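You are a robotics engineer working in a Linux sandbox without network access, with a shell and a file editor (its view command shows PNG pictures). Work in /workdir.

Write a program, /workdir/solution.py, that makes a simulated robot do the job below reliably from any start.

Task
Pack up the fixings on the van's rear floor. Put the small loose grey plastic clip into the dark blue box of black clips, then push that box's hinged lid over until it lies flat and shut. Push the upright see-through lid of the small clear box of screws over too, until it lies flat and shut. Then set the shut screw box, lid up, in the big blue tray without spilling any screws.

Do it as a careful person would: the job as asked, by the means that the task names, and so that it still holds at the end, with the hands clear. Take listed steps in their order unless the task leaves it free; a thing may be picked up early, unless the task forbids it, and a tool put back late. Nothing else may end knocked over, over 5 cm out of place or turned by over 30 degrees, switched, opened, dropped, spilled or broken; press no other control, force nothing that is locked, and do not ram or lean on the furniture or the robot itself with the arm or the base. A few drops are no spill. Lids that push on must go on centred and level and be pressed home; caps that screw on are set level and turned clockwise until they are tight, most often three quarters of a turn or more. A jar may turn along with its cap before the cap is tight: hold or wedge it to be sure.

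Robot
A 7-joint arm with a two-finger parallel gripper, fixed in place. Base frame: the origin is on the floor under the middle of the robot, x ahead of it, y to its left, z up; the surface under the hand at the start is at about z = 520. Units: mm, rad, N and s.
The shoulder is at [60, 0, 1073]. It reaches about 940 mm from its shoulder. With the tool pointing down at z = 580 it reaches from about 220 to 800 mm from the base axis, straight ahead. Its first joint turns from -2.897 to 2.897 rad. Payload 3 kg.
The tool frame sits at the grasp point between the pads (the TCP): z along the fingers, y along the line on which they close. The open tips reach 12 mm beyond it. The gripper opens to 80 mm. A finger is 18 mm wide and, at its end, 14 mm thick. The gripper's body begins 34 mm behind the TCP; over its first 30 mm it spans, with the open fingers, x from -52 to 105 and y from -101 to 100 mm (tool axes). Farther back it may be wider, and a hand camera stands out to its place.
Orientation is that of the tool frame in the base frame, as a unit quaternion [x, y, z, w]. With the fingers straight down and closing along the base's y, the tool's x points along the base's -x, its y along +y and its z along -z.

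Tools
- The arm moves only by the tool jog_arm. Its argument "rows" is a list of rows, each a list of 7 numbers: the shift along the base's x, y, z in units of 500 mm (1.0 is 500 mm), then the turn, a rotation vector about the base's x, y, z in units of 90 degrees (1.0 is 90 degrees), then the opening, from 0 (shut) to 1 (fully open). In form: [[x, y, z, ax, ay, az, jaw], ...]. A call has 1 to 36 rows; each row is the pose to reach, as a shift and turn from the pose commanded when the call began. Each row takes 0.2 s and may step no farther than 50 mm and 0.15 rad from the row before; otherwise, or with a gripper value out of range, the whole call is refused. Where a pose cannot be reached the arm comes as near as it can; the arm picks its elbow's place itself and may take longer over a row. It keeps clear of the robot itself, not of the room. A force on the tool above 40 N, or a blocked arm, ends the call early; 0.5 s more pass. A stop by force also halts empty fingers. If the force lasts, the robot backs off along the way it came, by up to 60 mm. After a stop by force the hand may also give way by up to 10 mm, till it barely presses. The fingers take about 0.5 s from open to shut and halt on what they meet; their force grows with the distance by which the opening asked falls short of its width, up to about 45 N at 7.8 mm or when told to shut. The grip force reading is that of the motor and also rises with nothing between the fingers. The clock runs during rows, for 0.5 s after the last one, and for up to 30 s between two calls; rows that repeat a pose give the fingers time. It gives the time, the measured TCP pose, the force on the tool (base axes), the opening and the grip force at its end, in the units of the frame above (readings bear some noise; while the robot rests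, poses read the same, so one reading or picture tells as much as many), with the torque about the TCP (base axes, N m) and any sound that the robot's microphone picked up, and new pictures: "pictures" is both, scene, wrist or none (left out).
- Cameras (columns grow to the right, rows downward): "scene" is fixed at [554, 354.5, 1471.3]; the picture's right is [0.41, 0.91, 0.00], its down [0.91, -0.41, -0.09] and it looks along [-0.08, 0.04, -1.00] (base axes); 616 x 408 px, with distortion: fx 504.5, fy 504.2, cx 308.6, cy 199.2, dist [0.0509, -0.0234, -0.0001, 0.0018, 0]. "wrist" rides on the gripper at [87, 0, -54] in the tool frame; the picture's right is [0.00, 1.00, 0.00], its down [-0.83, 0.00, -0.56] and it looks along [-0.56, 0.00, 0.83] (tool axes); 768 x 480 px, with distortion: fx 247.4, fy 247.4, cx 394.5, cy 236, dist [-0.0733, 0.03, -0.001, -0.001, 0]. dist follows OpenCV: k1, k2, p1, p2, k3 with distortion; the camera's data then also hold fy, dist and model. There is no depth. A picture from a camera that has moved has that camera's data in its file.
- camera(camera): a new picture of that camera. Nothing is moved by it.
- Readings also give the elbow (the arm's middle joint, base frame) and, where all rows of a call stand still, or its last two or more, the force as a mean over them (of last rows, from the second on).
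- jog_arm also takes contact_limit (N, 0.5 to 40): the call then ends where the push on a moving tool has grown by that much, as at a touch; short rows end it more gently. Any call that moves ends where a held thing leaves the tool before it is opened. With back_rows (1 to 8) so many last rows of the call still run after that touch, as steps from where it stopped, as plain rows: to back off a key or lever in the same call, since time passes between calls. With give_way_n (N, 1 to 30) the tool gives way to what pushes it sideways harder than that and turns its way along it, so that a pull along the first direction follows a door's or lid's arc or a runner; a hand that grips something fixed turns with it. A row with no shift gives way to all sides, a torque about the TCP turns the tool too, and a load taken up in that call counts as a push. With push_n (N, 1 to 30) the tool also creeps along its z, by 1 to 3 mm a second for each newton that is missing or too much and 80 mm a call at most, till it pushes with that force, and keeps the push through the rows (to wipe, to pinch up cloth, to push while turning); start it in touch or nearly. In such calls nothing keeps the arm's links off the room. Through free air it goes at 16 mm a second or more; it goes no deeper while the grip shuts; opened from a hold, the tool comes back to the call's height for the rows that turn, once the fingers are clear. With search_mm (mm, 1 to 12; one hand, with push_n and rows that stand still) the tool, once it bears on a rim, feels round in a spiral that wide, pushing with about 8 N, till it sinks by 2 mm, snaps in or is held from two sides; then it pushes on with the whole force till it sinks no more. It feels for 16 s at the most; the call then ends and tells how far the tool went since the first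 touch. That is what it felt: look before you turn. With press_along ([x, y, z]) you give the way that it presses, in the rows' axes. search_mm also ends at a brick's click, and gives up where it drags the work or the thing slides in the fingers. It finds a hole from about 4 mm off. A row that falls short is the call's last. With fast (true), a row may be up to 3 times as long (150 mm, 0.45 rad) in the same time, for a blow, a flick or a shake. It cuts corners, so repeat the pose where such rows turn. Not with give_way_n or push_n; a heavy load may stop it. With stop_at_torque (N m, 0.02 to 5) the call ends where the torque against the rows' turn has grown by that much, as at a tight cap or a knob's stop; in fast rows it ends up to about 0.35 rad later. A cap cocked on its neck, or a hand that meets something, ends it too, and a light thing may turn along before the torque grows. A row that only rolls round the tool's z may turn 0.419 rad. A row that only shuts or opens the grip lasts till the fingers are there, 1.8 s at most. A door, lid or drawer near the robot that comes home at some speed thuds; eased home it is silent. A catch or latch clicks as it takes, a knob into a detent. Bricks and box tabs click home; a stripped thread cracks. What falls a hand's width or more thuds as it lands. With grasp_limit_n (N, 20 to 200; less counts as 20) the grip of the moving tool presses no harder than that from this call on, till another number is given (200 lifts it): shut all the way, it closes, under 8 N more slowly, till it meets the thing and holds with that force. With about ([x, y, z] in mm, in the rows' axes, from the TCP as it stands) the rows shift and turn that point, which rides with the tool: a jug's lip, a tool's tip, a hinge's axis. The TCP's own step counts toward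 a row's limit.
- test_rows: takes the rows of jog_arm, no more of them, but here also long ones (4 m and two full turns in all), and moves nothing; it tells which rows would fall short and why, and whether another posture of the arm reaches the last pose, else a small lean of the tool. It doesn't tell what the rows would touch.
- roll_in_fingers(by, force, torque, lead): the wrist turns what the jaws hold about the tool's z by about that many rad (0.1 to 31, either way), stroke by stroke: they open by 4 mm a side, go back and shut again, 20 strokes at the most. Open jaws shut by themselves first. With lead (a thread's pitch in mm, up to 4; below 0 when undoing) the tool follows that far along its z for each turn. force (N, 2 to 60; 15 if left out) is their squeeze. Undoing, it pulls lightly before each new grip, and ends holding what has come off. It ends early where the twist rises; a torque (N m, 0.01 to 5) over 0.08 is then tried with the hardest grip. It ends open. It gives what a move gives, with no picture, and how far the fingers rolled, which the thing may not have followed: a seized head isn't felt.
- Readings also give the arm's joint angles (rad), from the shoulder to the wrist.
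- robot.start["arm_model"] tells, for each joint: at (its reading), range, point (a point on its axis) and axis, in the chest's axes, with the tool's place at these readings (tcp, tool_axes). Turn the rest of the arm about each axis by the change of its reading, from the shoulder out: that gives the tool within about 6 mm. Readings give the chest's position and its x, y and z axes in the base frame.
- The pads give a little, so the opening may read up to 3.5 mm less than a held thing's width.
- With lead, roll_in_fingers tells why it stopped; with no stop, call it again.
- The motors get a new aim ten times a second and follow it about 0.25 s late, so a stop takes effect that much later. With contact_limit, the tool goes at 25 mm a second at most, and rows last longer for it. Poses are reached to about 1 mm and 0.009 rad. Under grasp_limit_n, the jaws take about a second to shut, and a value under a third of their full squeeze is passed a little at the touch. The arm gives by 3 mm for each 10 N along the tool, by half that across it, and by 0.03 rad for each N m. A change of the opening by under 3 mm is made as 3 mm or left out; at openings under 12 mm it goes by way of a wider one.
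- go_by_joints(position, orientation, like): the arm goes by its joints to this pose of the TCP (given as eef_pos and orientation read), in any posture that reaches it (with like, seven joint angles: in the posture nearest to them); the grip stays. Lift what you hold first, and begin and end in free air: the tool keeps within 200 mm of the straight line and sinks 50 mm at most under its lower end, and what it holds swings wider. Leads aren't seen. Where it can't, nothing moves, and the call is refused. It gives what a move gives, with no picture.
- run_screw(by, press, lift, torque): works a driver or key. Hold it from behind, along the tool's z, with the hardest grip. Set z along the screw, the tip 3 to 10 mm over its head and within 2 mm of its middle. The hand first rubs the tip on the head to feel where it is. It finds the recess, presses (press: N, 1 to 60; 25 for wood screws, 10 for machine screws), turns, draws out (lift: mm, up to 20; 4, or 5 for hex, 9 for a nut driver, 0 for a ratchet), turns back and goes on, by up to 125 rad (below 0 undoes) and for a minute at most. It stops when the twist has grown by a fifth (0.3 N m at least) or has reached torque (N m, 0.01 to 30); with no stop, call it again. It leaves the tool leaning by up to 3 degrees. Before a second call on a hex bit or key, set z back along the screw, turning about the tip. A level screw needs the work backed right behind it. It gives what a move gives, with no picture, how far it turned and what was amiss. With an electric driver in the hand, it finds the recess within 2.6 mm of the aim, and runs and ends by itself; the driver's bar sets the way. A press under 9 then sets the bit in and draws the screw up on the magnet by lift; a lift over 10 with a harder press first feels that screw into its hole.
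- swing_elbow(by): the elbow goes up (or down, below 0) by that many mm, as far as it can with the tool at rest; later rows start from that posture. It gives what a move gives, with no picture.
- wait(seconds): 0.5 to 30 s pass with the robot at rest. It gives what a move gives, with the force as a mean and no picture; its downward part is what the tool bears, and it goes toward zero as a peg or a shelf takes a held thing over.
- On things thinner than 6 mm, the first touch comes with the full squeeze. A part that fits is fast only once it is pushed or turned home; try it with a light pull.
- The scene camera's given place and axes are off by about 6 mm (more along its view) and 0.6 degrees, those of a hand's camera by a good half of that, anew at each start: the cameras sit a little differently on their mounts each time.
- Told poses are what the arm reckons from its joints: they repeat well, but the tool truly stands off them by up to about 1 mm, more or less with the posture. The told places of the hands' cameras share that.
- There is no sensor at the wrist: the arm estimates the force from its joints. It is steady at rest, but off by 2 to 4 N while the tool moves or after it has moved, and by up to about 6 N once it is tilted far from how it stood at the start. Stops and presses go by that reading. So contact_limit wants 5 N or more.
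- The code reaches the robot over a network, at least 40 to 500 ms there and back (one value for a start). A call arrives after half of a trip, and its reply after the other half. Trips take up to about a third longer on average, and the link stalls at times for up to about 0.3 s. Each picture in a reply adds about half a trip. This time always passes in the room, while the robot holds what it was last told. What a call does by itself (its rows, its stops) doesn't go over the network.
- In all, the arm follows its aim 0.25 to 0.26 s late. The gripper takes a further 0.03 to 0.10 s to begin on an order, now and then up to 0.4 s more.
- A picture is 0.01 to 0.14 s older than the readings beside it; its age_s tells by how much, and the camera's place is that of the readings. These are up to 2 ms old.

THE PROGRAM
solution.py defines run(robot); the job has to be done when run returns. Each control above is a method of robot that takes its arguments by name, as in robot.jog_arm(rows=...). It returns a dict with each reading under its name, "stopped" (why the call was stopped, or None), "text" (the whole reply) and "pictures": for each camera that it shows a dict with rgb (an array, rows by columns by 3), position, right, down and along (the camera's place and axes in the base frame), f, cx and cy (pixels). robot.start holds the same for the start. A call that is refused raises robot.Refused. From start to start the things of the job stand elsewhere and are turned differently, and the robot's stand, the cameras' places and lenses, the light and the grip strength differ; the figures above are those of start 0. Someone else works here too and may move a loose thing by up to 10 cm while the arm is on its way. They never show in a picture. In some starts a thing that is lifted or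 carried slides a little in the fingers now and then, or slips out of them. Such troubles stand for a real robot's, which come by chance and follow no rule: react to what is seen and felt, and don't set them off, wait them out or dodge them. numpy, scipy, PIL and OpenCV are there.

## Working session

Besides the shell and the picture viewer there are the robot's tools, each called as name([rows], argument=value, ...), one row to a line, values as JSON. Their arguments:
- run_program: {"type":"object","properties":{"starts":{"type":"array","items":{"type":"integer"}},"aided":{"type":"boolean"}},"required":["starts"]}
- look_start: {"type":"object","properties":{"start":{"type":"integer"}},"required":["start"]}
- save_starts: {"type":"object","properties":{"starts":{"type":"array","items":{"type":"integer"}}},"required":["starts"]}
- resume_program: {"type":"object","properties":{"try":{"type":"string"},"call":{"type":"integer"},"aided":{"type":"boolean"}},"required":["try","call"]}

Start 0 reads:
clock: 0.0
eef_pos: [413.1, 146.9, 812.3]
orientation: [0.0, 1.0, 0.0, 0.001]
ft_force: [0.0, 0.0, 0.0]
torque: [0.0, 0.0, 0.0]
grip_width: 80.0
gripper_force: 0.1
joint angles: [0.387, 0.141, 0.005, 2.77, -0.003, 0.229, 0.396]
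elbow: [177.1, 48.2, 1374.0]
chest position: [0.0, -0.1, 1073.0]
chest axes: [[1.0, 0.0, 0.0], [0.0, 1.0, 0.0], [0.0, 0.0, 1.0]]
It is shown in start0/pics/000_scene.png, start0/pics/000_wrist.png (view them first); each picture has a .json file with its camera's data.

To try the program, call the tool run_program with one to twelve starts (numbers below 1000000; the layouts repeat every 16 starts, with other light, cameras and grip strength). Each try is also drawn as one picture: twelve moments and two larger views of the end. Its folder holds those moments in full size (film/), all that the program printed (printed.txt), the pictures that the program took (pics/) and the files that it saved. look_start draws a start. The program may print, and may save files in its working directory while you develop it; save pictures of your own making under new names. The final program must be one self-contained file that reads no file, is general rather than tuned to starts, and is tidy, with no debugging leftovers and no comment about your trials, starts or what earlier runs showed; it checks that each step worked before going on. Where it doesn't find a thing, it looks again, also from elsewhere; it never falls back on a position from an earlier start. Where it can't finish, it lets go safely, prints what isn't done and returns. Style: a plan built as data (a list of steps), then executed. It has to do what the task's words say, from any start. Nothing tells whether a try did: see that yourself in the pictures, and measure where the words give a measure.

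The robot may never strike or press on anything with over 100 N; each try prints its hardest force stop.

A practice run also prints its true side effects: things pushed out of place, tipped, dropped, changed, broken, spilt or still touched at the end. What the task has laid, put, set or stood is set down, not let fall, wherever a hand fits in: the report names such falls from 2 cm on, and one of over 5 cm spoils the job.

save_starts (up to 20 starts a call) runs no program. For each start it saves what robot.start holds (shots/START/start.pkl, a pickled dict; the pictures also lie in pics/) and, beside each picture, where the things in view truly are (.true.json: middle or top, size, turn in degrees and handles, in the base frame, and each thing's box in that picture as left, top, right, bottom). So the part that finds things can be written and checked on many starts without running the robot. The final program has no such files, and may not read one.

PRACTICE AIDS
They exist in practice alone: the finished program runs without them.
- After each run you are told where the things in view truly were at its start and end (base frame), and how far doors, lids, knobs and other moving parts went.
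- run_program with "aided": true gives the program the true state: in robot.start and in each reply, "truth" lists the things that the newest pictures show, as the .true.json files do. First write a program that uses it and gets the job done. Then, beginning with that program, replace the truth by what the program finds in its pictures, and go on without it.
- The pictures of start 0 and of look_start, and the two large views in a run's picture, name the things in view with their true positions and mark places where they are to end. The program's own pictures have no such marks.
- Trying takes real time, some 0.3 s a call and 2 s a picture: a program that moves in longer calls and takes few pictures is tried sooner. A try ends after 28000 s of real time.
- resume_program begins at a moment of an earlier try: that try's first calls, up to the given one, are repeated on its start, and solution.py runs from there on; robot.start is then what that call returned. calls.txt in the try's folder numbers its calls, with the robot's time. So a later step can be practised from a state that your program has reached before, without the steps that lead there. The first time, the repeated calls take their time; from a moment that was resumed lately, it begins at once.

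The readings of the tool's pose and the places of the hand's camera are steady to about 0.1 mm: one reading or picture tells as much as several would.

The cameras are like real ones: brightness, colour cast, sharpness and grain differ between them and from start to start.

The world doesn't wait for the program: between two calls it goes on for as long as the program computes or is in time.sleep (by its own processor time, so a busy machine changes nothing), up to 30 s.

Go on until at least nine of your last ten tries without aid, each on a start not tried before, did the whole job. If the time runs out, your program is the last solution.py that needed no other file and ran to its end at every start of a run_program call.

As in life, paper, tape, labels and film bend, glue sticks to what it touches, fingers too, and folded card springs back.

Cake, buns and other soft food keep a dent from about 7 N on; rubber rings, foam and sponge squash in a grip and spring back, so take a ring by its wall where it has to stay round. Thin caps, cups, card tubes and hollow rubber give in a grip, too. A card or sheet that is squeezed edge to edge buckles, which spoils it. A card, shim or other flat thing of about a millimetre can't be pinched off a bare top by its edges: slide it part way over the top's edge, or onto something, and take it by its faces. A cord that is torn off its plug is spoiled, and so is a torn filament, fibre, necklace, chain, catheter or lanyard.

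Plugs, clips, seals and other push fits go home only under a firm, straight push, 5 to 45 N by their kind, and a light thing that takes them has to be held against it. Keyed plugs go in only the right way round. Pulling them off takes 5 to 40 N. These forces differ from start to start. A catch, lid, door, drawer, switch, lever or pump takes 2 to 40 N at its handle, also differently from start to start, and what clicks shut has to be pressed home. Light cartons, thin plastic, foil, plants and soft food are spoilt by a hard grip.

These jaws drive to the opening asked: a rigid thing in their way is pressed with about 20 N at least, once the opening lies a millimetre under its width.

```bash
cd /workdir; ls -laR . | head -50; cat start0/pics/*.json; nproc; python3 -V; python3 -c "import cv2, scipy, numpy; print(cv2.__version__, scipy.__version__, numpy.__version__)"
```

```text
.:
total 16
drwxr-xr-x  4 agent agent 4096 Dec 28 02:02 .
drwxr-xr-x 22 root  root  4096 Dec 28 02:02 ..
drwxr-xr-x  2 agent agent 4096 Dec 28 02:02 pics
drwxr-xr-x  3 agent agent 4096 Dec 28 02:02 start0

./pics:
total 8
drwxr-xr-x 2 agent agent 4096 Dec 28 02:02 .
drwxr-xr-x 4 agent agent 4096 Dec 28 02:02 ..

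./start0:
total 12
drwxr-xr-x 3 agent agent 4096 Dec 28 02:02 .
drwxr-xr-x 4 agent agent 4096 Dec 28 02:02 ..
drwxr-xr-x 2 agent agent 4096 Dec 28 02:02 pics

./start0/pics:
total 832
drwxr-xr-x 2 agent agent   4096 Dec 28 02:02 .
drwxr-xr-x 3 agent agent   4096 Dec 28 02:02 ..
-rw-r--r-- 1 agent agent    273 Jan  1  1970 000_scene.json
-rw-r--r-- 1 agent agent 409349 Jan  1  1970 000_scene.png
-rw-r--r-- 1 agent agent    268 Jan  1  1970 000_wrist.json
-rw-r--r-- 1 agent agent 425428 Jan  1  1970 000_wrist.png
{"position": [554.0, 354.5, 1471.3], "right": [0.4122, 0.9111, 0.0], "down": [0.9076, -0.4106, -0.0873], "along": [-0.0795, 0.036, -0.9962], "f": 504.5, "cx": 308.6, "cy": 199.2, "fy": 504.2, "dist": [0.0509, -0.0234, -0.0001, 0.0018, 0], "model": "radial", "age_s": 0.075}{"position": [327.3, 147.0, 866.2], "right": [-0.0023, 1.0, 0.0002], "down": [0.8264, 0.0018, 0.5631], "along": [0.5631, 0.0015, -0.8264], "f": 247.4, "cx": 394.5, "cy": 236.0, "fy": 247.4, "dist": [-0.0733, 0.03, -0.001, -0.001, 0], "model": "radial", "age_s": 0.093}2
Python 3.13.15
4.12.0 1.16.1 2.3.5
```

View /workdir/start0/pics/000_scene.png

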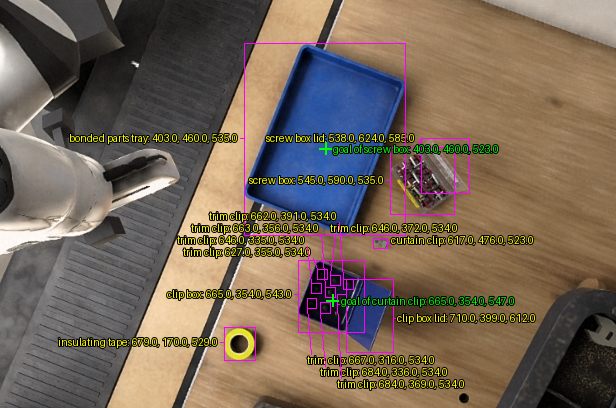

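View /workdir/start0/pics/000_wrist.png

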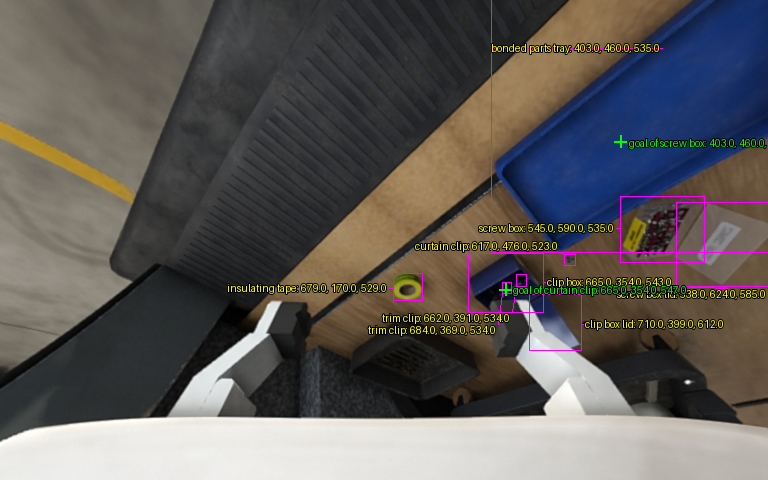

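save_starts(starts=[0,1,2,3,4,5,6,7,8,9,10,11,12,13,14,15])

```text
shots/0: start.pkl, pics/000_scene.true.json, pics/000_wrist.true.json
shots/1: start.pkl, pics/000_scene.true.json, pics/000_wrist.true.json
shots/2: start.pkl, pics/000_scene.true.json, pics/000_wrist.true.json
shots/3: start.pkl, pics/000_scene.true.json, pics/000_wrist.true.json
shots/4: start.pkl, pics/000_scene.true.json, pics/000_wrist.true.json
shots/5: start.pkl, pics/000_scene.true.json, pics/000_wrist.true.json
shots/6: start.pkl, pics/000_scene.true.json, pics/000_wrist.true.json
shots/7: start.pkl, pics/000_scene.true.json, pics/000_wrist.true.json
shots/8: start.pkl, pics/000_scene.true.json, pics/000_wrist.true.json
shots/9: start.pkl, pics/000_scene.true.json, pics/000_wrist.true.json
shots/10: start.pkl, pics/000_scene.true.json, pics/000_wrist.true.json
shots/11: start.pkl, pics/000_scene.true.json, pics/000_wrist.true.json
shots/12: start.pkl, pics/000_scene.true.json, pics/000_wrist.true.json
shots/13: start.pkl, pics/000_scene.true.json, pics/000_wrist.true.json
shots/14: start.pkl, pics/000_scene.true.json, pics/000_wrist.true.json
shots/15: start.pkl, pics/000_scene.true.json, pics/000_wrist.true.json
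```

```bash
cd /workdir; ls -R shots/0; cat shots/0/pics/000_scene.true.json; echo; python3 -c "
import pickle
d=pickle.load(open('shots/0/start.pkl','rb'))
for k,v in d.items():
    if k=='pictures':
        for c,p in v.items(): print(c,{a:(b if a!='rgb' else b.shape) for a,b in p.items()})
    else: print(k,':',v)
"
```

```text
shots/0:
pics
start.pkl

shots/0/pics:
000_scene.json
000_scene.png
000_scene.true.json
000_wrist.json
000_wrist.png
000_wrist.true.json
{"time_s": 0.0, "things": [{"name": "curtain clip", "centre": [617.0, 476.0, 523.0], "size": [14.0, 26.0, 6.0], "yaw": -45.0, "tilt": 0, "foot_top_z": [520.0, 526.0], "box": [373, 238, 387, 248]}, {"name": "clip box", "centre": [665.0, 354.0, 543.0], "size": [100.0, 90.0, 46.0], "yaw": -45.0, "tilt": 0, "foot_top_z": [520.0, 566.0], "box": [298, 260, 364, 332]}, {"name": "clip box lid", "centre": [710.0, 399.0, 612.0], "handles": [[721.0, 409.0, 655.0]], "moves": "turns", "axis": [-0.71, 0.71, 0.0], "pivot": [697.0, 386.0, 567.0], "now": 110.0, "shut_open": [0.0, 110.0], "box": [346, 279, 393, 352]}, {"name": "screw box lid", "centre": [538.0, 624.0, 585.0], "handles": [[538.0, 625.0, 618.0]], "moves": "turns", "axis": [-0.98, -0.21, 0.0], "pivot": [538.0, 624.0, 551.0], "now": 90.0, "shut_open": [0.0, 150.0], "box": [421, 138, 469, 193]}, {"name": "screw box", "centre": [545.0, 590.0, 535.0], "size": [104.0, 66.0, 30.0], "yaw": 12.0, "tilt": 0, "foot_top_z": [520.0, 550.0], "box": [390, 147, 454, 214]}, {"name": "bonded parts tray", "top": [403.0, 460.0, 523.0], "size": [280.0, 180.0], "yaw": -45.0}, {"name": "insulating tape", "centre": [679.0, 170.0, 529.0], "size": [54.0, 51.0, 19.0], "yaw": -45.0, "tilt": 0, "foot_top_z": [520.0, 539.0], "box": [224, 327, 255, 360]}, {"name": "trim clip", "centre": [627.0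, 355.0, 534.0], "size": [18.0, 18.0, 20.0], "yaw": -45.0, "tilt": 0, "foot_top_z": [524.0, 544.0], "box": [317, 269, 327, 279]}, {"name": "trim clip", "centre": [646.0, 335.0, 534.0], "size": [18.0, 18.0, 20.0], "yaw": -45.0, "tilt": 0, "foot_top_z": [524.0, 544.0], "box": [311, 283, 321, 293]}, {"name": "trim clip", "centre": [667.0, 316.0, 534.0], "size": [18.0, 18.0, 20.0], "yaw": -45.0, "tilt": 0, "foot_top_z": [524.0, 544.0], "box": [307, 298, 316, 308]}, {"name": "bonded parts tray", "centre": [403.0, 460.0, 535.0], "size": [300.0, 200.0, 30.0], "yaw": -45.0, "tilt": 0, "foot_top_z": [520.0, 550.0], "box": [244, 43, 405, 235]}, {"name": "trim clip", "centre": [646.0, 372.0, 534.0], "size": [18.0, 18.0, 20.0], "yaw": -45.0, "tilt": 0, "foot_top_z": [524.0, 544.0], "box": [330, 275, 340, 285]}, {"name": "trim clip", "centre": [663.0, 356.0, 534.0], "size": [18.0, 18.0, 20.0], "yaw": -45.0, "tilt": 0, "foot_top_z": [524.0, 544.0], "box": [325, 287, 335, 297]}, {"name": "trim clip", "centre": [684.0, 336.0, 534.0], "size": [18.0, 18.0, 20.0], "yaw": -45.0, "tilt": 0, "foot_top_z": [524.0, 544.0], "box": [320, 302, 330, 313]}, {"name": "trim clip", "centre": [662.0, 391.0, 534.0], "size": [18.0, 18.0, 20.0], "yaw": -45.0, "tilt": 0, "foot_top_z": [524.0, 544.0], "box": [343, 279, 353, 289]}, {"name": "trim clip", "centre": [684.0, 369.0, 534.0], "size": [18.0, 18.0, 20.0], "yaw": -45.0, "tilt": 0, "foot_top_z": [524.0, 544.0], "box": [337, 294, 346, 304]}]}
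stopped : None
text : clock: 0.0
eef_pos: [413.1, 146.9, 812.3]
orientation: [0.0, 1.0, 0.0, 0.001]
ft_force: [0.0, 0.0, 0.0]
torque: [0.0, 0.0, 0.0]
grip_width: 80.0
gripper_force: 0.1
joint angles: [0.387, 0.141, 0.005, 2.77, -0.003, 0.229, 0.396]
elbow: [177.1, 48.2, 1374.0]
chest position: [0.0, -0.1, 1073.0]
chest axes: [[1.0, 0.0, 0.0], [0.0, 1.0, 0.0], [0.0, 0.0, 1.0]]
clock : 0.0
eef_pos : [413.1, 146.9, 812.3]
orientation : [0.0, 1.0, 0.0, 0.001]
ft_force : [0.0, 0.0, 0.0]
torque : [0.0, 0.0, 0.0]
grip_width : 80.0
gripper_force : 0.1
joint angles : [0.387, 0.141, 0.005, 2.77, -0.003, 0.229, 0.396]
elbow : [177.1, 48.2, 1374.0]
chest position : [0.0, -0.1, 1073.0]
chest axes : [[1.0, 0.0, 0.0], [0.0, 1.0, 0.0], [0.0, 0.0, 1.0]]
scene {'position': array([ 554. ,  354.5, 1471.3]), 'right': array([0.4122, 0.9111, 0.    ]), 'down': array([ 0.9076, -0.4106, -0.0873]), 'along': array([-0.0795,  0.036 , -0.9962]), 'f': 504.5, 'cx': 308.6, 'cy': 199.2, 'fy': 504.2, 'dist': array([ 0.0509, -0.0234, -0.0001,  0.0018,  0.    ]), 'model': 'radial', 'age_s': 0.075, 'rgb': (408, 616, 3)}
wrist {'position': array([327.3, 147. , 866.2]), 'right': array([-2.3e-03,  1.0e+00,  2.0e-04]), 'down': array([0.8264, 0.0018, 0.5631]), 'along': array([ 0.5631,  0.0015, -0.8264]), 'f': 247.4, 'cx': 394.5, 'cy': 236.0, 'fy': 247.4, 'dist': array([-0.0733,  0.03  , -0.001 , -0.001 ,  0.    ]), 'model': 'radial', 'age_s': 0.093, 'rgb': (480, 768, 3)}
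arm_model : {'at': [0.38799, 0.14172, 0.00576, 2.77019, -0.00332, 0.22794, 0.39654], 'range': [[-2.86234, 2.86234], [-1.72788, 1.72788], [-2.86234, 2.86234], [0.10472, 3.03687], [-2.86234, 2.86234], [-0.57596, 3.12414], [-3.64774, 2.07694]], 'point': [[60.0, 0.0, 0.0], [60.0, 0.0, 0.0], [101.3, 16.9, 312.8], [176.7, 48.2, 301.2], [331.6, 112.8, -53.9], [331.6, 112.8, -53.9], [412.9, 146.9, -160.8]], 'axis': [[0.0, 0.0, 1.0], [-0.3783, 0.9257, 0.0], [0.1308, 0.0534, 0.99], [-0.3835, 0.9235, 0.0008], [0.21, 0.0881, -0.9737], [-0.3864, 0.9223, 0.0001], [0.0016, 0.0008, -1.0]], 'slides': [False, False, False, False, False, False, False], 'tcp': [413.1, 147.0, -260.8], 'tool_axes': [[-1.0, -0.0003, -0.0016], [-0.0003, 1.0, 0.0008], [0.0016, 0.0008, -1.0]]}
```

```bash
cd /workdir; cat > t_list.py <<'E'
import json,pickle,sys,glob,os
import numpy as np
ss=[int(a) for a in sys.argv[1:]] or range(16)
for s in ss:
    d=pickle.load(open(f'shots/{s}/start.pkl','rb'))
    t=json.load(open(f'shots/{s}/pics/000_scene.true.json'))['things']
    p=d['pictures']['scene']
    print('==',s,d['eef_pos'],d['orientation'],d['chest position'],'cam',p['position'],p['along'],p['f'],p['rgb'].shape,d['pictures']['wrist']['f'])
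    n=0
    for x in t:
        if x['name']=='trim clip': n+=1; continue
        print('   ',{k:v for k,v in x.items() if k not in('box','moves','tilt')})
    print('    trim',n)
E
python3 t_list.py
python3 - <<'E'
from PIL import Image
for k in range(4):
    W=Image.new('RGB',(616*2,408*2))
    for i in range(4):
        W.paste(Image.open(f'/workdir/shots/{k*4+i}/pics/000_scene.png'),((i%2)*616,(i//2)*408))
    W.save(f'/tmp/m{k}.png')
E
```

```text
== 0 [413.1, 146.9, 812.3] [0.0, 1.0, 0.0, 0.001] [0.0, -0.1, 1073.0] cam [ 554.   354.5 1471.3] [-0.0795  0.036  -0.9962] 504.5 (408, 616, 3) 247.4
    {'name': 'curtain clip', 'centre': [617.0, 476.0, 523.0], 'size': [14.0, 26.0, 6.0], 'yaw': -45.0, 'foot_top_z': [520.0, 526.0]}
    {'name': 'clip box', 'centre': [665.0, 354.0, 543.0], 'size': [100.0, 90.0, 46.0], 'yaw': -45.0, 'foot_top_z': [520.0, 566.0]}
    {'name': 'clip box lid', 'centre': [710.0, 399.0, 612.0], 'handles': [[721.0, 409.0, 655.0]], 'axis': [-0.71, 0.71, 0.0], 'pivot': [697.0, 386.0, 567.0], 'now': 110.0, 'shut_open': [0.0, 110.0]}
    {'name': 'screw box lid', 'centre': [538.0, 624.0, 585.0], 'handles': [[538.0, 625.0, 618.0]], 'axis': [-0.98, -0.21, 0.0], 'pivot': [538.0, 624.0, 551.0], 'now': 90.0, 'shut_open': [0.0, 150.0]}
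    {'name': 'screw box', 'centre': [545.0, 590.0, 535.0], 'size': [104.0, 66.0, 30.0], 'yaw': 12.0, 'foot_top_z': [520.0, 550.0]}
    {'name': 'bonded parts tray', 'top': [403.0, 460.0, 523.0], 'size': [280.0, 180.0], 'yaw': -45.0}
    {'name': 'insulating tape', 'centre': [679.0, 170.0, 529.0], 'size': [54.0, 51.0, 19.0], 'yaw': -45.0, 'foot_top_z': [520.0, 539.0]}
    {'name': 'bonded parts tray', 'centre': [403.0, 460.0, 535.0], 'size': [300.0, 200.0, 30.0], 'yaw': -45.0, 'foot_top_z': [520.0, 550.0]}
    trim 8
== 1 [482.1, -23.1, 868.4] [0.0, 1.0, 0.0, 0.0] [0.1, 0.1, 1072.9] cam [ 520.    98.2 1471.4] [ 0.1312 -0.1012 -0.9862] 388.7 (408, 616, 3) 247.4
    {'name': 'curtain clip', 'centre': [773.0, 0.0, 523.0], 'size': [14.0, 26.0, 6.0], 'yaw': -90.0, 'foot_top_z': [520.0, 526.0]}
    {'name': 'clip box', 'centre': [720.0, -120.0, 543.0], 'size': [100.0, 90.0, 46.0], 'yaw': -90.0, 'foot_top_z': [520.0, 566.0]}
    {'name': 'clip box lid', 'centre': [784.0, -120.0, 612.0], 'handles': [[799.0, -120.0, 655.0]], 'axis': [0.0, 1.0, 0.0], 'pivot': [766.0, -120.0, 567.0], 'now': 110.0, 'shut_open': [0.0, 110.0]}
    {'name': 'screw box lid', 'centre': [822.0, 161.0, 585.0], 'handles': [[822.0, 161.0, 618.0]], 'axis': [-0.84, 0.54, 0.0], 'pivot': [822.0, 160.0, 551.0], 'now': 90.0, 'shut_open': [0.0, 150.0]}
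    {'name': 'screw box', 'centre': [803.0, 132.0, 535.0], 'size': [104.0, 66.0, 30.0], 'yaw': -33.0, 'foot_top_z': [520.0, 550.0]}
    {'name': 'bonded parts tray', 'top': [610.0, 140.0, 523.0], 'size': [280.0, 180.0], 'yaw': -90.0}
    {'name': 'bonded parts tray', 'centre': [610.0, 140.0, 535.0], 'size': [300.0, 200.0, 30.0], 'yaw': -90.0, 'foot_top_z': [520.0, 550.0]}
    {'name': 'insulating tape', 'centre': [600.0, -260.0, 529.0], 'size': [54.0, 51.0, 19.0], 'yaw': -90.0, 'foot_top_z': [520.0, 539.0]}
    trim 8
== 2 [496.6, -88.0, 867.3] [0.0, 1.0, 0.0, 0.0] [0.1, -0.1, 1073.1] cam [ 807.1  121.4 1507.9] [-0.3673  0.1252 -0.9216] 539.5 (408, 616, 3) 247.4
    {'name': 'curtain clip', 'centre': [653.0, 441.0, 523.0], 'size': [14.0, 26.0, 6.0], 'yaw': -45.0, 'foot_top_z': [520.0, 526.0]}
    {'name': 'clip box', 'centre': [700.0, 318.0, 543.0], 'size': [100.0, 90.0, 46.0], 'yaw': -45.0, 'foot_top_z': [520.0, 566.0]}
    {'name': 'clip box lid', 'centre': [745.0, 363.0, 612.0], 'handles': [[756.0, 374.0, 655.0]], 'axis': [-0.71, 0.71, 0.0], 'pivot': [732.0, 351.0, 567.0], 'now': 110.0, 'shut_open': [0.0, 110.0]}
    {'name': 'screw box lid', 'centre': [573.0, 589.0, 585.0], 'handles': [[573.0, 590.0, 618.0]], 'axis': [-0.98, -0.21, 0.0], 'pivot': [573.0, 589.0, 551.0], 'now': 90.0, 'shut_open': [0.0, 150.0]}
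    {'name': 'screw box', 'centre': [580.0, 555.0, 535.0], 'size': [104.0, 66.0, 30.0], 'yaw': 12.0, 'foot_top_z': [520.0, 550.0]}
    {'name': 'bonded parts tray', 'top': [438.0, 424.0, 523.0], 'size': [280.0, 180.0], 'yaw': -45.0}
    trim 0
== 3 [518.7, 30.6, 829.8] [-0.001, 1.0, 0.0, 0.0] [0.1, -0.2, 1073.1] cam [ 562.6  145.9 1486.7] [-0.1038  0.3039 -0.947 ] 554.2 (408, 616, 3) 247.4
    {'name': 'curtain clip', 'centre': [617.0, 476.0, 523.0], 'size': [14.0, 26.0, 6.0], 'yaw': -45.0, 'foot_top_z': [520.0, 526.0]}
    {'name': 'clip box', 'centre': [665.0, 354.0, 543.0], 'size': [100.0, 90.0, 46.0], 'yaw': -45.0, 'foot_top_z': [520.0, 566.0]}
    {'name': 'clip box lid', 'centre': [709.0, 399.0, 612.0], 'handles': [[720.0, 410.0, 655.0]], 'axis': [-0.71, 0.71, 0.0], 'pivot': [697.0, 386.0, 567.0], 'now': 110.0, 'shut_open': [0.0, 110.0]}
    {'name': 'screw box lid', 'centre': [538.0, 625.0, 585.0], 'handles': [[538.0, 625.0, 618.0]], 'axis': [-0.98, -0.21, 0.0], 'pivot': [538.0, 624.0, 551.0], 'now': 90.0, 'shut_open': [0.0, 150.0]}
    {'name': 'screw box', 'centre': [545.0, 591.0, 535.0], 'size': [104.0, 66.0, 30.0], 'yaw': 12.0, 'foot_top_z': [520.0, 550.0]}
    {'name': 'bonded parts tray', 'top': [403.0, 460.0, 523.0], 'size': [280.0, 180.0], 'yaw': -45.0}
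    {'name': 'insulating tape', 'centre': [679.0, 170.0, 529.0], 'size': [54.0, 51.0, 19.0], 'yaw': -45.0, 'foot_top_z': [520.0, 539.0]}
    trim 2
== 4 [244.9, 334.6, 803.7] [0.0, 1.0, 0.0, 0.0] [0.2, 0.0, 1073.1] cam [ 470.8  105.3 1438.5] [ 0.1013  0.3048 -0.947 ] 524.0 (408, 616, 3) 247.4
    {'name': 'curtain clip', 'centre': [688.0, 405.0, 523.0], 'size': [14.0, 26.0, 6.0], 'yaw': -45.0, 'foot_top_z': [520.0, 526.0]}
    {'name': 'clip box', 'centre': [735.0, 283.0, 543.0], 'size': [100.0, 90.0, 46.0], 'yaw': -45.0, 'foot_top_z': [520.0, 566.0]}
    {'name': 'clip box lid', 'centre': [780.0, 328.0, 612.0], 'handles': [[791.0, 339.0, 655.0]], 'axis': [-0.71, 0.71, 0.0], 'pivot': [768.0, 315.0, 567.0], 'now': 110.0, 'shut_open': [0.0, 110.0]}
    {'name': 'screw box lid', 'centre': [609.0, 554.0, 585.0], 'handles': [[609.0, 554.0, 618.0]], 'axis': [-0.98, -0.21, 0.0], 'pivot': [609.0, 553.0, 551.0], 'now': 90.0, 'shut_open': [0.0, 150.0]}
    {'name': 'screw box', 'centre': [616.0, 520.0, 535.0], 'size': [104.0, 66.0, 30.0], 'yaw': 12.0, 'foot_top_z': [520.0, 550.0]}
    {'name': 'bonded parts tray', 'top': [474.0, 389.0, 523.0], 'size': [280.0, 180.0], 'yaw': -45.0}
    {'name': 'bonded parts tray', 'centre': [474.0, 389.0, 535.0], 'size': [300.0, 200.0, 30.0], 'yaw': -45.0, 'foot_top_z': [520.0, 550.0]}
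    trim 0
== 5 [439.6, 205.0, 790.0] [-0.001, 1.0, 0.0, 0.0] [0.1, 0.1, 1073.1] cam [ 366.2  338.9 1468.8] [ 0.1524  0.068  -0.986 ] 386.7 (408, 616, 3) 247.4
    {'name': 'curtain clip', 'centre': [617.0, 476.0, 523.0], 'size': [14.0, 26.0, 6.0], 'yaw': -45.0, 'foot_top_z': [520.0, 526.0]}
    {'name': 'clip box', 'centre': [665.0, 354.0, 543.0], 'size': [100.0, 90.0, 46.0], 'yaw': -45.0, 'foot_top_z': [520.0, 566.0]}
    {'name': 'clip box lid', 'centre': [709.0, 399.0, 612.0], 'handles': [[720.0, 410.0, 655.0]], 'axis': [-0.71, 0.71, 0.0], 'pivot': [697.0, 386.0, 567.0], 'now': 110.0, 'shut_open': [0.0, 110.0]}
    {'name': 'screw box lid', 'centre': [538.0, 625.0, 585.0], 'handles': [[538.0, 625.0, 618.0]], 'axis': [-0.98, -0.21, 0.0], 'pivot': [538.0, 624.0, 551.0], 'now': 90.0, 'shut_open': [0.0, 150.0]}
    {'name': 'screw box', 'centre': [545.0, 591.0, 535.0], 'size': [104.0, 66.0, 30.0], 'yaw': 12.0, 'foot_top_z': [520.0, 550.0]}
    {'name': 'bonded parts tray', 'top': [403.0, 460.0, 523.0], 'size': [280.0, 180.0], 'yaw': -45.0}
    {'name': 'insulating tape', 'centre': [679.0, 170.0, 529.0], 'size': [54.0, 51.0, 19.0], 'yaw': -45.0, 'foot_top_z': [520.0, 539.0]}
    {'name': 'bonded parts tray', 'centre': [403.0, 460.0, 535.0], 'size': [300.0, 200.0, 30.0], 'yaw': -45.0, 'foot_top_z': [520.0, 550.0]}
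    trim 8
== 6 [556.6, -59.9, 829.8] [0.0, 1.0, 0.0, 0.0] [-0.1, 0.2, 1073.0] cam [ 448.9  148.8 1535.1] [ 0.0807  0.2539 -0.9638] 554.2 (408, 616, 3) 247.4
    {'name': 'curtain clip', 'centre': [653.0, 441.0, 523.0], 'size': [14.0, 26.0, 6.0], 'yaw': -45.0, 'foot_top_z': [520.0, 526.0]}
    {'name': 'clip box', 'centre': [700.0, 318.0, 543.0], 'size': [100.0, 90.0, 46.0], 'yaw': -45.0, 'foot_top_z': [520.0, 566.0]}
    {'name': 'clip box lid', 'centre': [745.0, 363.0, 612.0], 'handles': [[756.0, 374.0, 655.0]], 'axis': [-0.71, 0.71, 0.0], 'pivot': [732.0, 351.0, 567.0], 'now': 110.0, 'shut_open': [0.0, 110.0]}
    {'name': 'screw box lid', 'centre': [573.0, 589.0, 585.0], 'handles': [[573.0, 590.0, 618.0]], 'axis': [-0.98, -0.21, 0.0], 'pivot': [573.0, 589.0, 551.0], 'now': 90.0, 'shut_open': [0.0, 150.0]}
    {'name': 'screw box', 'centre': [580.0, 555.0, 535.0], 'size': [104.0, 66.0, 30.0], 'yaw': 12.0, 'foot_top_z': [520.0, 550.0]}
    {'name': 'bonded parts tray', 'top': [438.0, 424.0, 523.0], 'size': [280.0, 180.0], 'yaw': -45.0}
    {'name': 'insulating tape', 'centre': [714.0, 135.0, 529.0], 'size': [54.0, 51.0, 19.0], 'yaw': -45.0, 'foot_top_z': [520.0, 539.0]}
    trim 0
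== 7 [298.4, 414.8, 826.9] [0.0, 1.0, 0.0, 0.0] [-0.1, -0.1, 1073.0] cam [ 518.5  385.6 1475.9] [-0.0302  0.0138 -0.9994] 552.0 (408, 616, 3) 247.4
    {'name': 'curtain clip', 'centre': [617.0, 476.0, 523.0], 'size': [14.0, 26.0, 6.0], 'yaw': -45.0, 'foot_top_z': [520.0, 526.0]}
    {'name': 'clip box', 'centre': [665.0, 354.0, 543.0], 'size': [100.0, 90.0, 46.0], 'yaw': -45.0, 'foot_top_z': [520.0, 566.0]}
    {'name': 'clip box lid', 'centre': [709.0, 399.0, 612.0], 'handles': [[720.0, 410.0, 655.0]], 'axis': [-0.71, 0.71, 0.0], 'pivot': [697.0, 386.0, 567.0], 'now': 110.0, 'shut_open': [0.0, 110.0]}
    {'name': 'screw box lid', 'centre': [538.0, 625.0, 585.0], 'handles': [[538.0, 625.0, 618.0]], 'axis': [-0.98, -0.21, 0.0], 'pivot': [538.0, 624.0, 551.0], 'now': 90.0, 'shut_open': [0.0, 150.0]}
    {'name': 'screw box', 'centre': [545.0, 591.0, 535.0], 'size': [104.0, 66.0, 30.0], 'yaw': 12.0, 'foot_top_z': [520.0, 550.0]}
    {'name': 'bonded parts tray', 'top': [403.0, 460.0, 523.0], 'size': [280.0, 180.0], 'yaw': -45.0}
    {'name': 'bonded parts tray', 'centre': [403.0, 460.0, 535.0], 'size': [300.0, 200.0, 30.0], 'yaw': -45.0, 'foot_top_z': [520.0, 550.0]}
    {'name': 'screw', 'centre': [513.0, 564.0, 545.0], 'size': [22.0, 6.0, 6.0], 'yaw': -164.0, 'foot_top_z': [542.0, 548.0]}
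    {'name': 'screw', 'centre': [510.0, 577.0, 545.0], 'size': [22.0, 6.0, 6.0], 'yaw': -174.0, 'foot_top_z': [542.0, 548.0]}
    {'name': 'screw', 'centre': [510.0, 569.0, 539.0], 'size': [22.0, 6.0, 6.0], 'yaw': -79.0, 'foot_top_z': [536.0, 542.0]}
    {'name': 'screw', 'centre': [508.0, 589.0, 545.0], 'size': [22.0, 6.0, 6.0], 'yaw': -174.0, 'foot_top_z': [542.0, 548.0]}
    {'name': 'screw', 'centre': [505.0, 602.0, 545.0], 'size': [22.0, 6.0, 6.0], 'yaw': 8.0, 'foot_top_z': [542.0, 548.0]}
    {'name': 'screw', 'centre': [504.0, 596.0, 539.0], 'size': [22.0, 6.0, 6.0], 'yaw': -78.0, 'foot_top_z': [536.0, 542.0]}
    {'name': 'screw', 'centre': [537.0, 569.0, 545.0], 'size': [22.0, 6.0, 6.0], 'yaw': -163.0, 'foot_top_z': [542.0, 548.0]}
    {'name': 'screw', 'centre': [534.0, 582.0, 545.0], 'size': [22.0, 6.0, 6.0], 'yaw': 7.0, 'foot_top_z': [542.0, 548.0]}
    {'name': 'screw', 'centre': [532.0, 595.0, 545.0], 'size': [22.0, 6.0, 6.0], 'yaw': 12.0, 'foot_top_z': [542.0, 548.0]}
    trim 0
== 8 [269.1, 328.5, 853.5] [0.0, 1.0, 0.0, 0.0] [0.1, -0.0, 1073.0] cam [ 380.5  368.5 1472.6] [ 0.2008  0.0158 -0.9795] 455.3 (408, 616, 3) 247.4
    {'name': 'curtain clip', 'centre': [617.0, 476.0, 523.0], 'size': [14.0, 26.0, 6.0], 'yaw': -45.0, 'foot_top_z': [520.0, 526.0]}
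    {'name': 'clip box', 'centre': [665.0, 354.0, 543.0], 'size': [100.0, 90.0, 46.0], 'yaw': -45.0, 'foot_top_z': [520.0, 566.0]}
    {'name': 'clip box lid', 'centre': [709.0, 399.0, 612.0], 'handles': [[720.0, 410.0, 655.0]], 'axis': [-0.71, 0.71, 0.0], 'pivot': [697.0, 386.0, 567.0], 'now': 110.0, 'shut_open': [0.0, 110.0]}
    {'name': 'screw box lid', 'centre': [538.0, 625.0, 585.0], 'handles': [[538.0, 625.0, 618.0]], 'axis': [-0.98, -0.21, 0.0], 'pivot': [538.0, 624.0, 551.0], 'now': 90.0, 'shut_open': [0.0, 150.0]}
    {'name': 'screw box', 'centre': [545.0, 591.0, 535.0], 'size': [104.0, 66.0, 30.0], 'yaw': 12.0, 'foot_top_z': [520.0, 550.0]}
    {'name': 'bonded parts tray', 'top': [403.0, 460.0, 523.0], 'size': [280.0, 180.0], 'yaw': -45.0}
    {'name': 'bonded parts tray', 'centre': [403.0, 460.0, 535.0], 'size': [300.0, 200.0, 30.0], 'yaw': -45.0, 'foot_top_z': [520.0, 550.0]}
    trim 0
== 9 [478.2, 264.5, 886.6] [0.0, 1.0, 0.0, 0.0] [0.0, -0.2, 1073.1] cam [ 654.5  521.8 1444.2] [-0.2346 -0.1902 -0.9533] 462.0 (408, 616, 3) 247.4
    {'name': 'curtain clip', 'centre': [617.0, 476.0, 523.0], 'size': [14.0, 26.0, 6.0], 'yaw': -45.0, 'foot_top_z': [520.0, 526.0]}
    {'name': 'clip box', 'centre': [665.0, 354.0, 543.0], 'size': [100.0, 90.0, 46.0], 'yaw': -45.0, 'foot_top_z': [520.0, 566.0]}
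    {'name': 'clip box lid', 'centre': [709.0, 399.0, 612.0], 'handles': [[720.0, 410.0, 655.0]], 'axis': [-0.71, 0.71, 0.0], 'pivot': [697.0, 386.0, 567.0], 'now': 110.0, 'shut_open': [0.0, 110.0]}
    {'name': 'screw box lid', 'centre': [538.0, 625.0, 585.0], 'handles': [[538.0, 625.0, 618.0]], 'axis': [-0.98, -0.21, 0.0], 'pivot': [538.0, 624.0, 551.0], 'now': 90.0, 'shut_open': [0.0, 150.0]}
    {'name': 'screw box', 'centre': [545.0, 591.0, 535.0], 'size': [104.0, 66.0, 30.0], 'yaw': 12.0, 'foot_top_z': [520.0, 550.0]}
    {'name': 'bonded parts tray', 'top': [403.0, 460.0, 523.0], 'size': [280.0, 180.0], 'yaw': -45.0}
    {'name': 'bonded parts tray', 'centre': [403.0, 460.0, 535.0], 'size': [300.0, 200.0, 30.0], 'yaw': -45.0, 'foot_top_z': [520.0, 550.0]}
    {'name': 'insulating tape', 'centre': [679.0, 170.0, 529.0], 'size': [54.0, 51.0, 19.0], 'yaw': -45.0, 'foot_top_z': [520.0, 539.0]}
    trim 8
== 10 [225.6, 502.6, 800.9] [-0.001, 1.0, 0.0, 0.0] [-0.1, -0.0, 1073.0] cam [ 659.3  431.1 1474. ] [-0.2091 -0.1102 -0.9717] 453.4 (408, 616, 3) 247.4
    {'name': 'curtain clip', 'centre': [653.0, 441.0, 523.0], 'size': [14.0, 26.0, 6.0], 'yaw': -45.0, 'foot_top_z': [520.0, 526.0]}
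    {'name': 'clip box', 'centre': [700.0, 318.0, 543.0], 'size': [100.0, 90.0, 46.0], 'yaw': -45.0, 'foot_top_z': [520.0, 566.0]}
    {'name': 'clip box lid', 'centre': [745.0, 363.0, 612.0], 'handles': [[756.0, 374.0, 655.0]], 'axis': [-0.71, 0.71, 0.0], 'pivot': [733.0, 351.0, 567.0], 'now': 110.0, 'shut_open': [0.0, 110.0]}
    {'name': 'screw box lid', 'centre': [573.0, 589.0, 585.0], 'handles': [[573.0, 589.0, 618.0]], 'axis': [-0.98, -0.21, 0.0], 'pivot': [573.0, 588.0, 551.0], 'now': 90.0, 'shut_open': [0.0, 150.0]}
    {'name': 'screw box', 'centre': [581.0, 555.0, 535.0], 'size': [104.0, 66.0, 30.0], 'yaw': 12.0, 'foot_top_z': [520.0, 550.0]}
    {'name': 'bonded parts tray', 'top': [438.0, 424.0, 523.0], 'size': [280.0, 180.0], 'yaw': -45.0}
    {'name': 'bonded parts tray', 'centre': [438.0, 424.0, 535.0], 'size': [300.0, 200.0, 30.0], 'yaw': -45.0, 'foot_top_z': [520.0, 550.0]}
    {'name': 'screw', 'centre': [541.0, 567.0, 545.0], 'size': [22.0, 6.0, 6.0], 'yaw': 8.0, 'foot_top_z': [542.0, 548.0]}
    {'name': 'screw', 'centre': [543.0, 554.0, 545.0], 'size': [22.0, 6.0, 6.0], 'yaw': -174.0, 'foot_top_z': [542.0, 548.0]}
    {'name': 'screw', 'centre': [546.0, 541.0, 545.0], 'size': [22.0, 6.0, 6.0], 'yaw': -174.0, 'foot_top_z': [542.0, 548.0]}
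    {'name': 'screw', 'centre': [549.0, 528.0, 545.0], 'size': [22.0, 6.0, 6.0], 'yaw': -164.0, 'foot_top_z': [542.0, 548.0]}
    {'name': 'screw', 'centre': [565.0, 572.0, 545.0], 'size': [22.0, 6.0, 6.0], 'yaw': 17.0, 'foot_top_z': [542.0, 548.0]}
    {'name': 'screw', 'centre': [567.0, 559.0, 545.0], 'size': [22.0, 6.0, 6.0], 'yaw': 12.0, 'foot_top_z': [542.0, 548.0]}
    {'name': 'screw', 'centre': [570.0, 546.0, 545.0], 'size': [22.0, 6.0, 6.0], 'yaw': 7.0, 'foot_top_z': [542.0, 548.0]}
    {'name': 'screw', 'centre': [573.0, 533.0, 545.0], 'size': [22.0, 6.0, 6.0], 'yaw': -163.0, 'foot_top_z': [542.0, 548.0]}
    {'name': 'screw', 'centre': [588.0, 577.0, 545.0], 'size': [22.0, 6.0, 6.0], 'yaw': -174.0, 'foot_top_z': [542.0, 548.0]}
    trim 0
== 11 [430.8, 302.9, 840.6] [0.0, 1.0, 0.0, 0.0] [0.1, -0.1, 1073.1] cam [ 693.   432.9 1442.4] [-0.296  -0.0635 -0.9531] 444.7 (408, 616, 3) 247.4
    {'name': 'curtain clip', 'centre': [617.0, 476.0, 523.0], 'size': [14.0, 26.0, 6.0], 'yaw': -45.0, 'foot_top_z': [520.0, 526.0]}
    {'name': 'clip box', 'centre': [665.0, 354.0, 543.0], 'size': [100.0, 90.0, 46.0], 'yaw': -45.0, 'foot_top_z': [520.0, 566.0]}
    {'name': 'clip box lid', 'centre': [709.0, 399.0, 612.0], 'handles': [[720.0, 410.0, 655.0]], 'axis': [-0.71, 0.71, 0.0], 'pivot': [697.0, 386.0, 567.0], 'now': 110.0, 'shut_open': [0.0, 110.0]}
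    {'name': 'screw box lid', 'centre': [538.0, 625.0, 585.0], 'handles': [[538.0, 625.0, 618.0]], 'axis': [-0.98, -0.21, 0.0], 'pivot': [538.0, 624.0, 551.0], 'now': 90.0, 'shut_open': [0.0, 150.0]}
    {'name': 'screw box', 'centre': [545.0, 591.0, 535.0], 'size': [104.0, 66.0, 30.0], 'yaw': 12.0, 'foot_top_z': [520.0, 550.0]}
    {'name': 'bonded parts tray', 'top': [403.0, 460.0, 523.0], 'size': [280.0, 180.0], 'yaw': -45.0}
    {'name': 'bonded parts tray', 'centre': [403.0, 460.0, 535.0], 'size': [300.0, 200.0, 30.0], 'yaw': -45.0, 'foot_top_z': [520.0, 550.0]}
    {'name': 'screw', 'centre': [513.0, 564.0, 545.0], 'size': [22.0, 6.0, 6.0], 'yaw': -164.0, 'foot_top_z': [542.0, 548.0]}
    trim 8
== 12 [468.6, 125.6, 839.6] [0.0, 1.0, 0.0, 0.0] [-0.2, -0.0, 1073.0] cam [ 434.5  524.8 1467.3] [ 0.0598 -0.1813 -0.9816] 554.2 (408, 616, 3) 247.4
    {'name': 'curtain clip', 'centre': [617.0, 476.0, 523.0], 'size': [14.0, 26.0, 6.0], 'yaw': -45.0, 'foot_top_z': [520.0, 526.0]}
    {'name': 'clip box', 'centre': [665.0, 354.0, 543.0], 'size': [100.0, 90.0, 46.0], 'yaw': -45.0, 'foot_top_z': [520.0, 566.0]}
    {'name': 'clip box lid', 'centre': [710.0, 399.0, 612.0], 'handles': [[721.0, 409.0, 655.0]], 'axis': [-0.71, 0.71, 0.0], 'pivot': [697.0, 386.0, 567.0], 'now': 110.0, 'shut_open': [0.0, 110.0]}
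    {'name': 'screw box lid', 'centre': [538.0, 624.0, 585.0], 'handles': [[538.0, 625.0, 618.0]], 'axis': [-0.98, -0.21, 0.0], 'pivot': [538.0, 624.0, 551.0], 'now': 90.0, 'shut_open': [0.0, 150.0]}
    {'name': 'screw box', 'centre': [545.0, 590.0, 535.0], 'size': [104.0, 66.0, 30.0], 'yaw': 12.0, 'foot_top_z': [520.0, 550.0]}
    {'name': 'bonded parts tray', 'top': [403.0, 460.0, 523.0], 'size': [280.0, 180.0], 'yaw': -45.0}
    {'name': 'insulating tape', 'centre': [679.0, 170.0, 529.0], 'size': [54.0, 51.0, 19.0], 'yaw': -45.0, 'foot_top_z': [520.0, 539.0]}
    trim 8
== 13 [284.8, 392.6, 834.6] [0.0, 1.0, 0.0, 0.0] [-0.0, 0.1, 1073.1] cam [ 446.   272.4 1466.7] [ 0.0616  0.1518 -0.9865] 494.0 (408, 616, 3) 247.4
    {'name': 'curtain clip', 'centre': [617.0, 476.0, 523.0], 'size': [14.0, 26.0, 6.0], 'yaw': -45.0, 'foot_top_z': [520.0, 526.0]}
    {'name': 'clip box', 'centre': [665.0, 354.0, 543.0], 'size': [100.0, 90.0, 46.0], 'yaw': -45.0, 'foot_top_z': [520.0, 566.0]}
    {'name': 'clip box lid', 'centre': [710.0, 399.0, 612.0], 'handles': [[721.0, 409.0, 655.0]], 'axis': [-0.71, 0.71, 0.0], 'pivot': [697.0, 386.0, 567.0], 'now': 110.0, 'shut_open': [0.0, 110.0]}
    {'name': 'screw box lid', 'centre': [538.0, 624.0, 585.0], 'handles': [[538.0, 625.0, 618.0]], 'axis': [-0.98, -0.21, 0.0], 'pivot': [538.0, 624.0, 551.0], 'now': 90.0, 'shut_open': [0.0, 150.0]}
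    {'name': 'screw box', 'centre': [545.0, 590.0, 535.0], 'size': [104.0, 66.0, 30.0], 'yaw': 12.0, 'foot_top_z': [520.0, 550.0]}
    {'name': 'bonded parts tray', 'top': [403.0, 460.0, 523.0], 'size': [280.0, 180.0], 'yaw': -45.0}
    {'name': 'bonded parts tray', 'centre': [403.0, 460.0, 535.0], 'size': [300.0, 200.0, 30.0], 'yaw': -45.0, 'foot_top_z': [520.0, 550.0]}
    {'name': 'screw', 'centre': [513.0, 564.0, 545.0], 'size': [22.0, 6.0, 6.0], 'yaw': -164.0, 'foot_top_z': [542.0, 548.0]}
    {'name': 'screw', 'centre': [511.0, 576.0, 545.0], 'size': [22.0, 6.0, 6.0], 'yaw': -174.0, 'foot_top_z': [542.0, 548.0]}
    {'name': 'screw', 'centre': [508.0, 589.0, 545.0], 'size': [22.0, 6.0, 6.0], 'yaw': -174.0, 'foot_top_z': [542.0, 548.0]}
    {'name': 'screw', 'centre': [505.0, 602.0, 545.0], 'size': [22.0, 6.0, 6.0], 'yaw': 8.0, 'foot_top_z': [542.0, 548.0]}
    {'name': 'screw', 'centre': [537.0, 569.0, 545.0], 'size': [22.0, 6.0, 6.0], 'yaw': -163.0, 'foot_top_z': [542.0, 548.0]}
    {'name': 'screw', 'centre': [535.0, 582.0, 545.0], 'size': [22.0, 6.0, 6.0], 'yaw': 7.0, 'foot_top_z': [542.0, 548.0]}
    {'name': 'screw', 'centre': [532.0, 594.0, 545.0], 'size': [22.0, 6.0, 6.0], 'yaw': 12.0, 'foot_top_z': [542.0, 548.0]}
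    {'name': 'screw', 'centre': [529.0, 607.0, 545.0], 'size': [22.0, 6.0, 6.0], 'yaw': 17.0, 'foot_top_z': [542.0, 548.0]}
    {'name': 'screw', 'centre': [561.0, 574.0, 545.0], 'size': [22.0, 6.0, 6.0], 'yaw': -165.0, 'foot_top_z': [542.0, 548.0]}
    trim 0
== 14 [191.3, 485.2, 806.6] [-0.003, 1.0, 0.0, 0.0] [-0.2, 0.0, 1073.0] cam [ 552.6   85.7 1432.5] [-0.0533  0.3649 -0.9295] 554.2 (408, 616, 3) 247.4
    {'name': 'curtain clip', 'centre': [653.0, 441.0, 523.0], 'size': [14.0, 26.0, 6.0], 'yaw': -45.0, 'foot_top_z': [520.0, 526.0]}
    {'name': 'clip box', 'centre': [700.0, 318.0, 543.0], 'size': [100.0, 90.0, 46.0], 'yaw': -45.0, 'foot_top_z': [520.0, 566.0]}
    {'name': 'clip box lid', 'centre': [745.0, 363.0, 612.0], 'handles': [[756.0, 374.0, 655.0]], 'axis': [-0.71, 0.71, 0.0], 'pivot': [732.0, 351.0, 567.0], 'now': 110.0, 'shut_open': [0.0, 110.0]}
    {'name': 'screw box lid', 'centre': [573.0, 589.0, 585.0], 'handles': [[573.0, 590.0, 618.0]], 'axis': [-0.98, -0.21, 0.0], 'pivot': [573.0, 589.0, 551.0], 'now': 90.0, 'shut_open': [0.0, 150.0]}
    {'name': 'screw box', 'centre': [580.0, 555.0, 535.0], 'size': [104.0, 66.0, 30.0], 'yaw': 12.0, 'foot_top_z': [520.0, 550.0]}
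    {'name': 'bonded parts tray', 'top': [438.0, 424.0, 523.0], 'size': [280.0, 180.0], 'yaw': -45.0}
    {'name': 'bonded parts tray', 'centre': [438.0, 424.0, 535.0], 'size': [300.0, 200.0, 30.0], 'yaw': -45.0, 'foot_top_z': [520.0, 550.0]}
    {'name': 'screw', 'centre': [543.0, 554.0, 545.0], 'size': [22.0, 6.0, 6.0], 'yaw': -174.0, 'foot_top_z': [542.0, 548.0]}
    {'name': 'screw', 'centre': [540.0, 567.0, 545.0], 'size': [22.0, 6.0, 6.0], 'yaw': 8.0, 'foot_top_z': [542.0, 548.0]}
    {'name': 'screw', 'centre': [546.0, 541.0, 545.0], 'size': [22.0, 6.0, 6.0], 'yaw': -174.0, 'foot_top_z': [542.0, 548.0]}
    {'name': 'screw', 'centre': [549.0, 529.0, 545.0], 'size': [22.0, 6.0, 6.0], 'yaw': -164.0, 'foot_top_z': [542.0, 548.0]}
    trim 0
== 15 [360.5, 398.7, 832.0] [-0.002, 1.0, 0.0, 0.001] [0.1, -0.2, 1073.0] cam [ 668.5  303.9 1443.8] [-0.2365  0.1025 -0.9662] 512.9 (408, 616, 3) 247.4
    {'name': 'curtain clip', 'centre': [617.0, 476.0, 523.0], 'size': [14.0, 26.0, 6.0], 'yaw': -45.0, 'foot_top_z': [520.0, 526.0]}
    {'name': 'clip box', 'centre': [665.0, 354.0, 543.0], 'size': [100.0, 90.0, 46.0], 'yaw': -45.0, 'foot_top_z': [520.0, 566.0]}
    {'name': 'clip box lid', 'centre': [710.0, 399.0, 612.0], 'handles': [[721.0, 409.0, 655.0]], 'axis': [-0.71, 0.71, 0.0], 'pivot': [697.0, 386.0, 567.0], 'now': 110.0, 'shut_open': [0.0, 110.0]}
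    {'name': 'screw box lid', 'centre': [538.0, 624.0, 585.0], 'handles': [[538.0, 625.0, 618.0]], 'axis': [-0.98, -0.21, 0.0], 'pivot': [538.0, 624.0, 551.0], 'now': 90.0, 'shut_open': [0.0, 150.0]}
    {'name': 'screw box', 'centre': [545.0, 590.0, 535.0], 'size': [104.0, 66.0, 30.0], 'yaw': 12.0, 'foot_top_z': [520.0, 550.0]}
    {'name': 'bonded parts tray', 'top': [403.0, 460.0, 523.0], 'size': [280.0, 180.0], 'yaw': -45.0}
    {'name': 'bonded parts tray', 'centre': [403.0, 460.0, 535.0], 'size': [300.0, 200.0, 30.0], 'yaw': -45.0, 'foot_top_z': [520.0, 550.0]}
    {'name': 'screw', 'centre': [513.0, 564.0, 545.0], 'size': [22.0, 6.0, 6.0], 'yaw': -164.0, 'foot_top_z': [542.0, 548.0]}
    {'name': 'screw', 'centre': [511.0, 576.0, 545.0], 'size': [22.0, 6.0, 6.0], 'yaw': -174.0, 'foot_top_z': [542.0, 548.0]}
    {'name': 'screw', 'centre': [508.0, 589.0, 545.0], 'size': [22.0, 6.0, 6.0], 'yaw': -174.0, 'foot_top_z': [542.0, 548.0]}
    {'name': 'screw', 'centre': [537.0, 569.0, 545.0], 'size': [22.0, 6.0, 6.0], 'yaw': -163.0, 'foot_top_z': [542.0, 548.0]}
    {'name': 'screw', 'centre': [505.0, 602.0, 545.0], 'size': [22.0, 6.0, 6.0], 'yaw': 8.0, 'foot_top_z': [542.0, 548.0]}
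    {'name': 'screw', 'centre': [535.0, 582.0, 545.0], 'size': [22.0, 6.0, 6.0], 'yaw': 7.0, 'foot_top_z': [542.0, 548.0]}
    {'name': 'screw', 'centre': [532.0, 594.0, 545.0], 'size': [22.0, 6.0, 6.0], 'yaw': 12.0, 'foot_top_z': [542.0, 548.0]}
    {'name': 'screw', 'centre': [543.0, 576.0, 539.0], 'size': [22.0, 6.0, 6.0], 'yaw': 104.0, 'foot_top_z': [536.0, 542.0]}
    {'name': 'screw', 'centre': [561.0, 574.0, 545.0], 'size': [22.0, 6.0, 6.0], 'yaw': -165.0, 'foot_top_z': [542.0, 548.0]}
    trim 0
```

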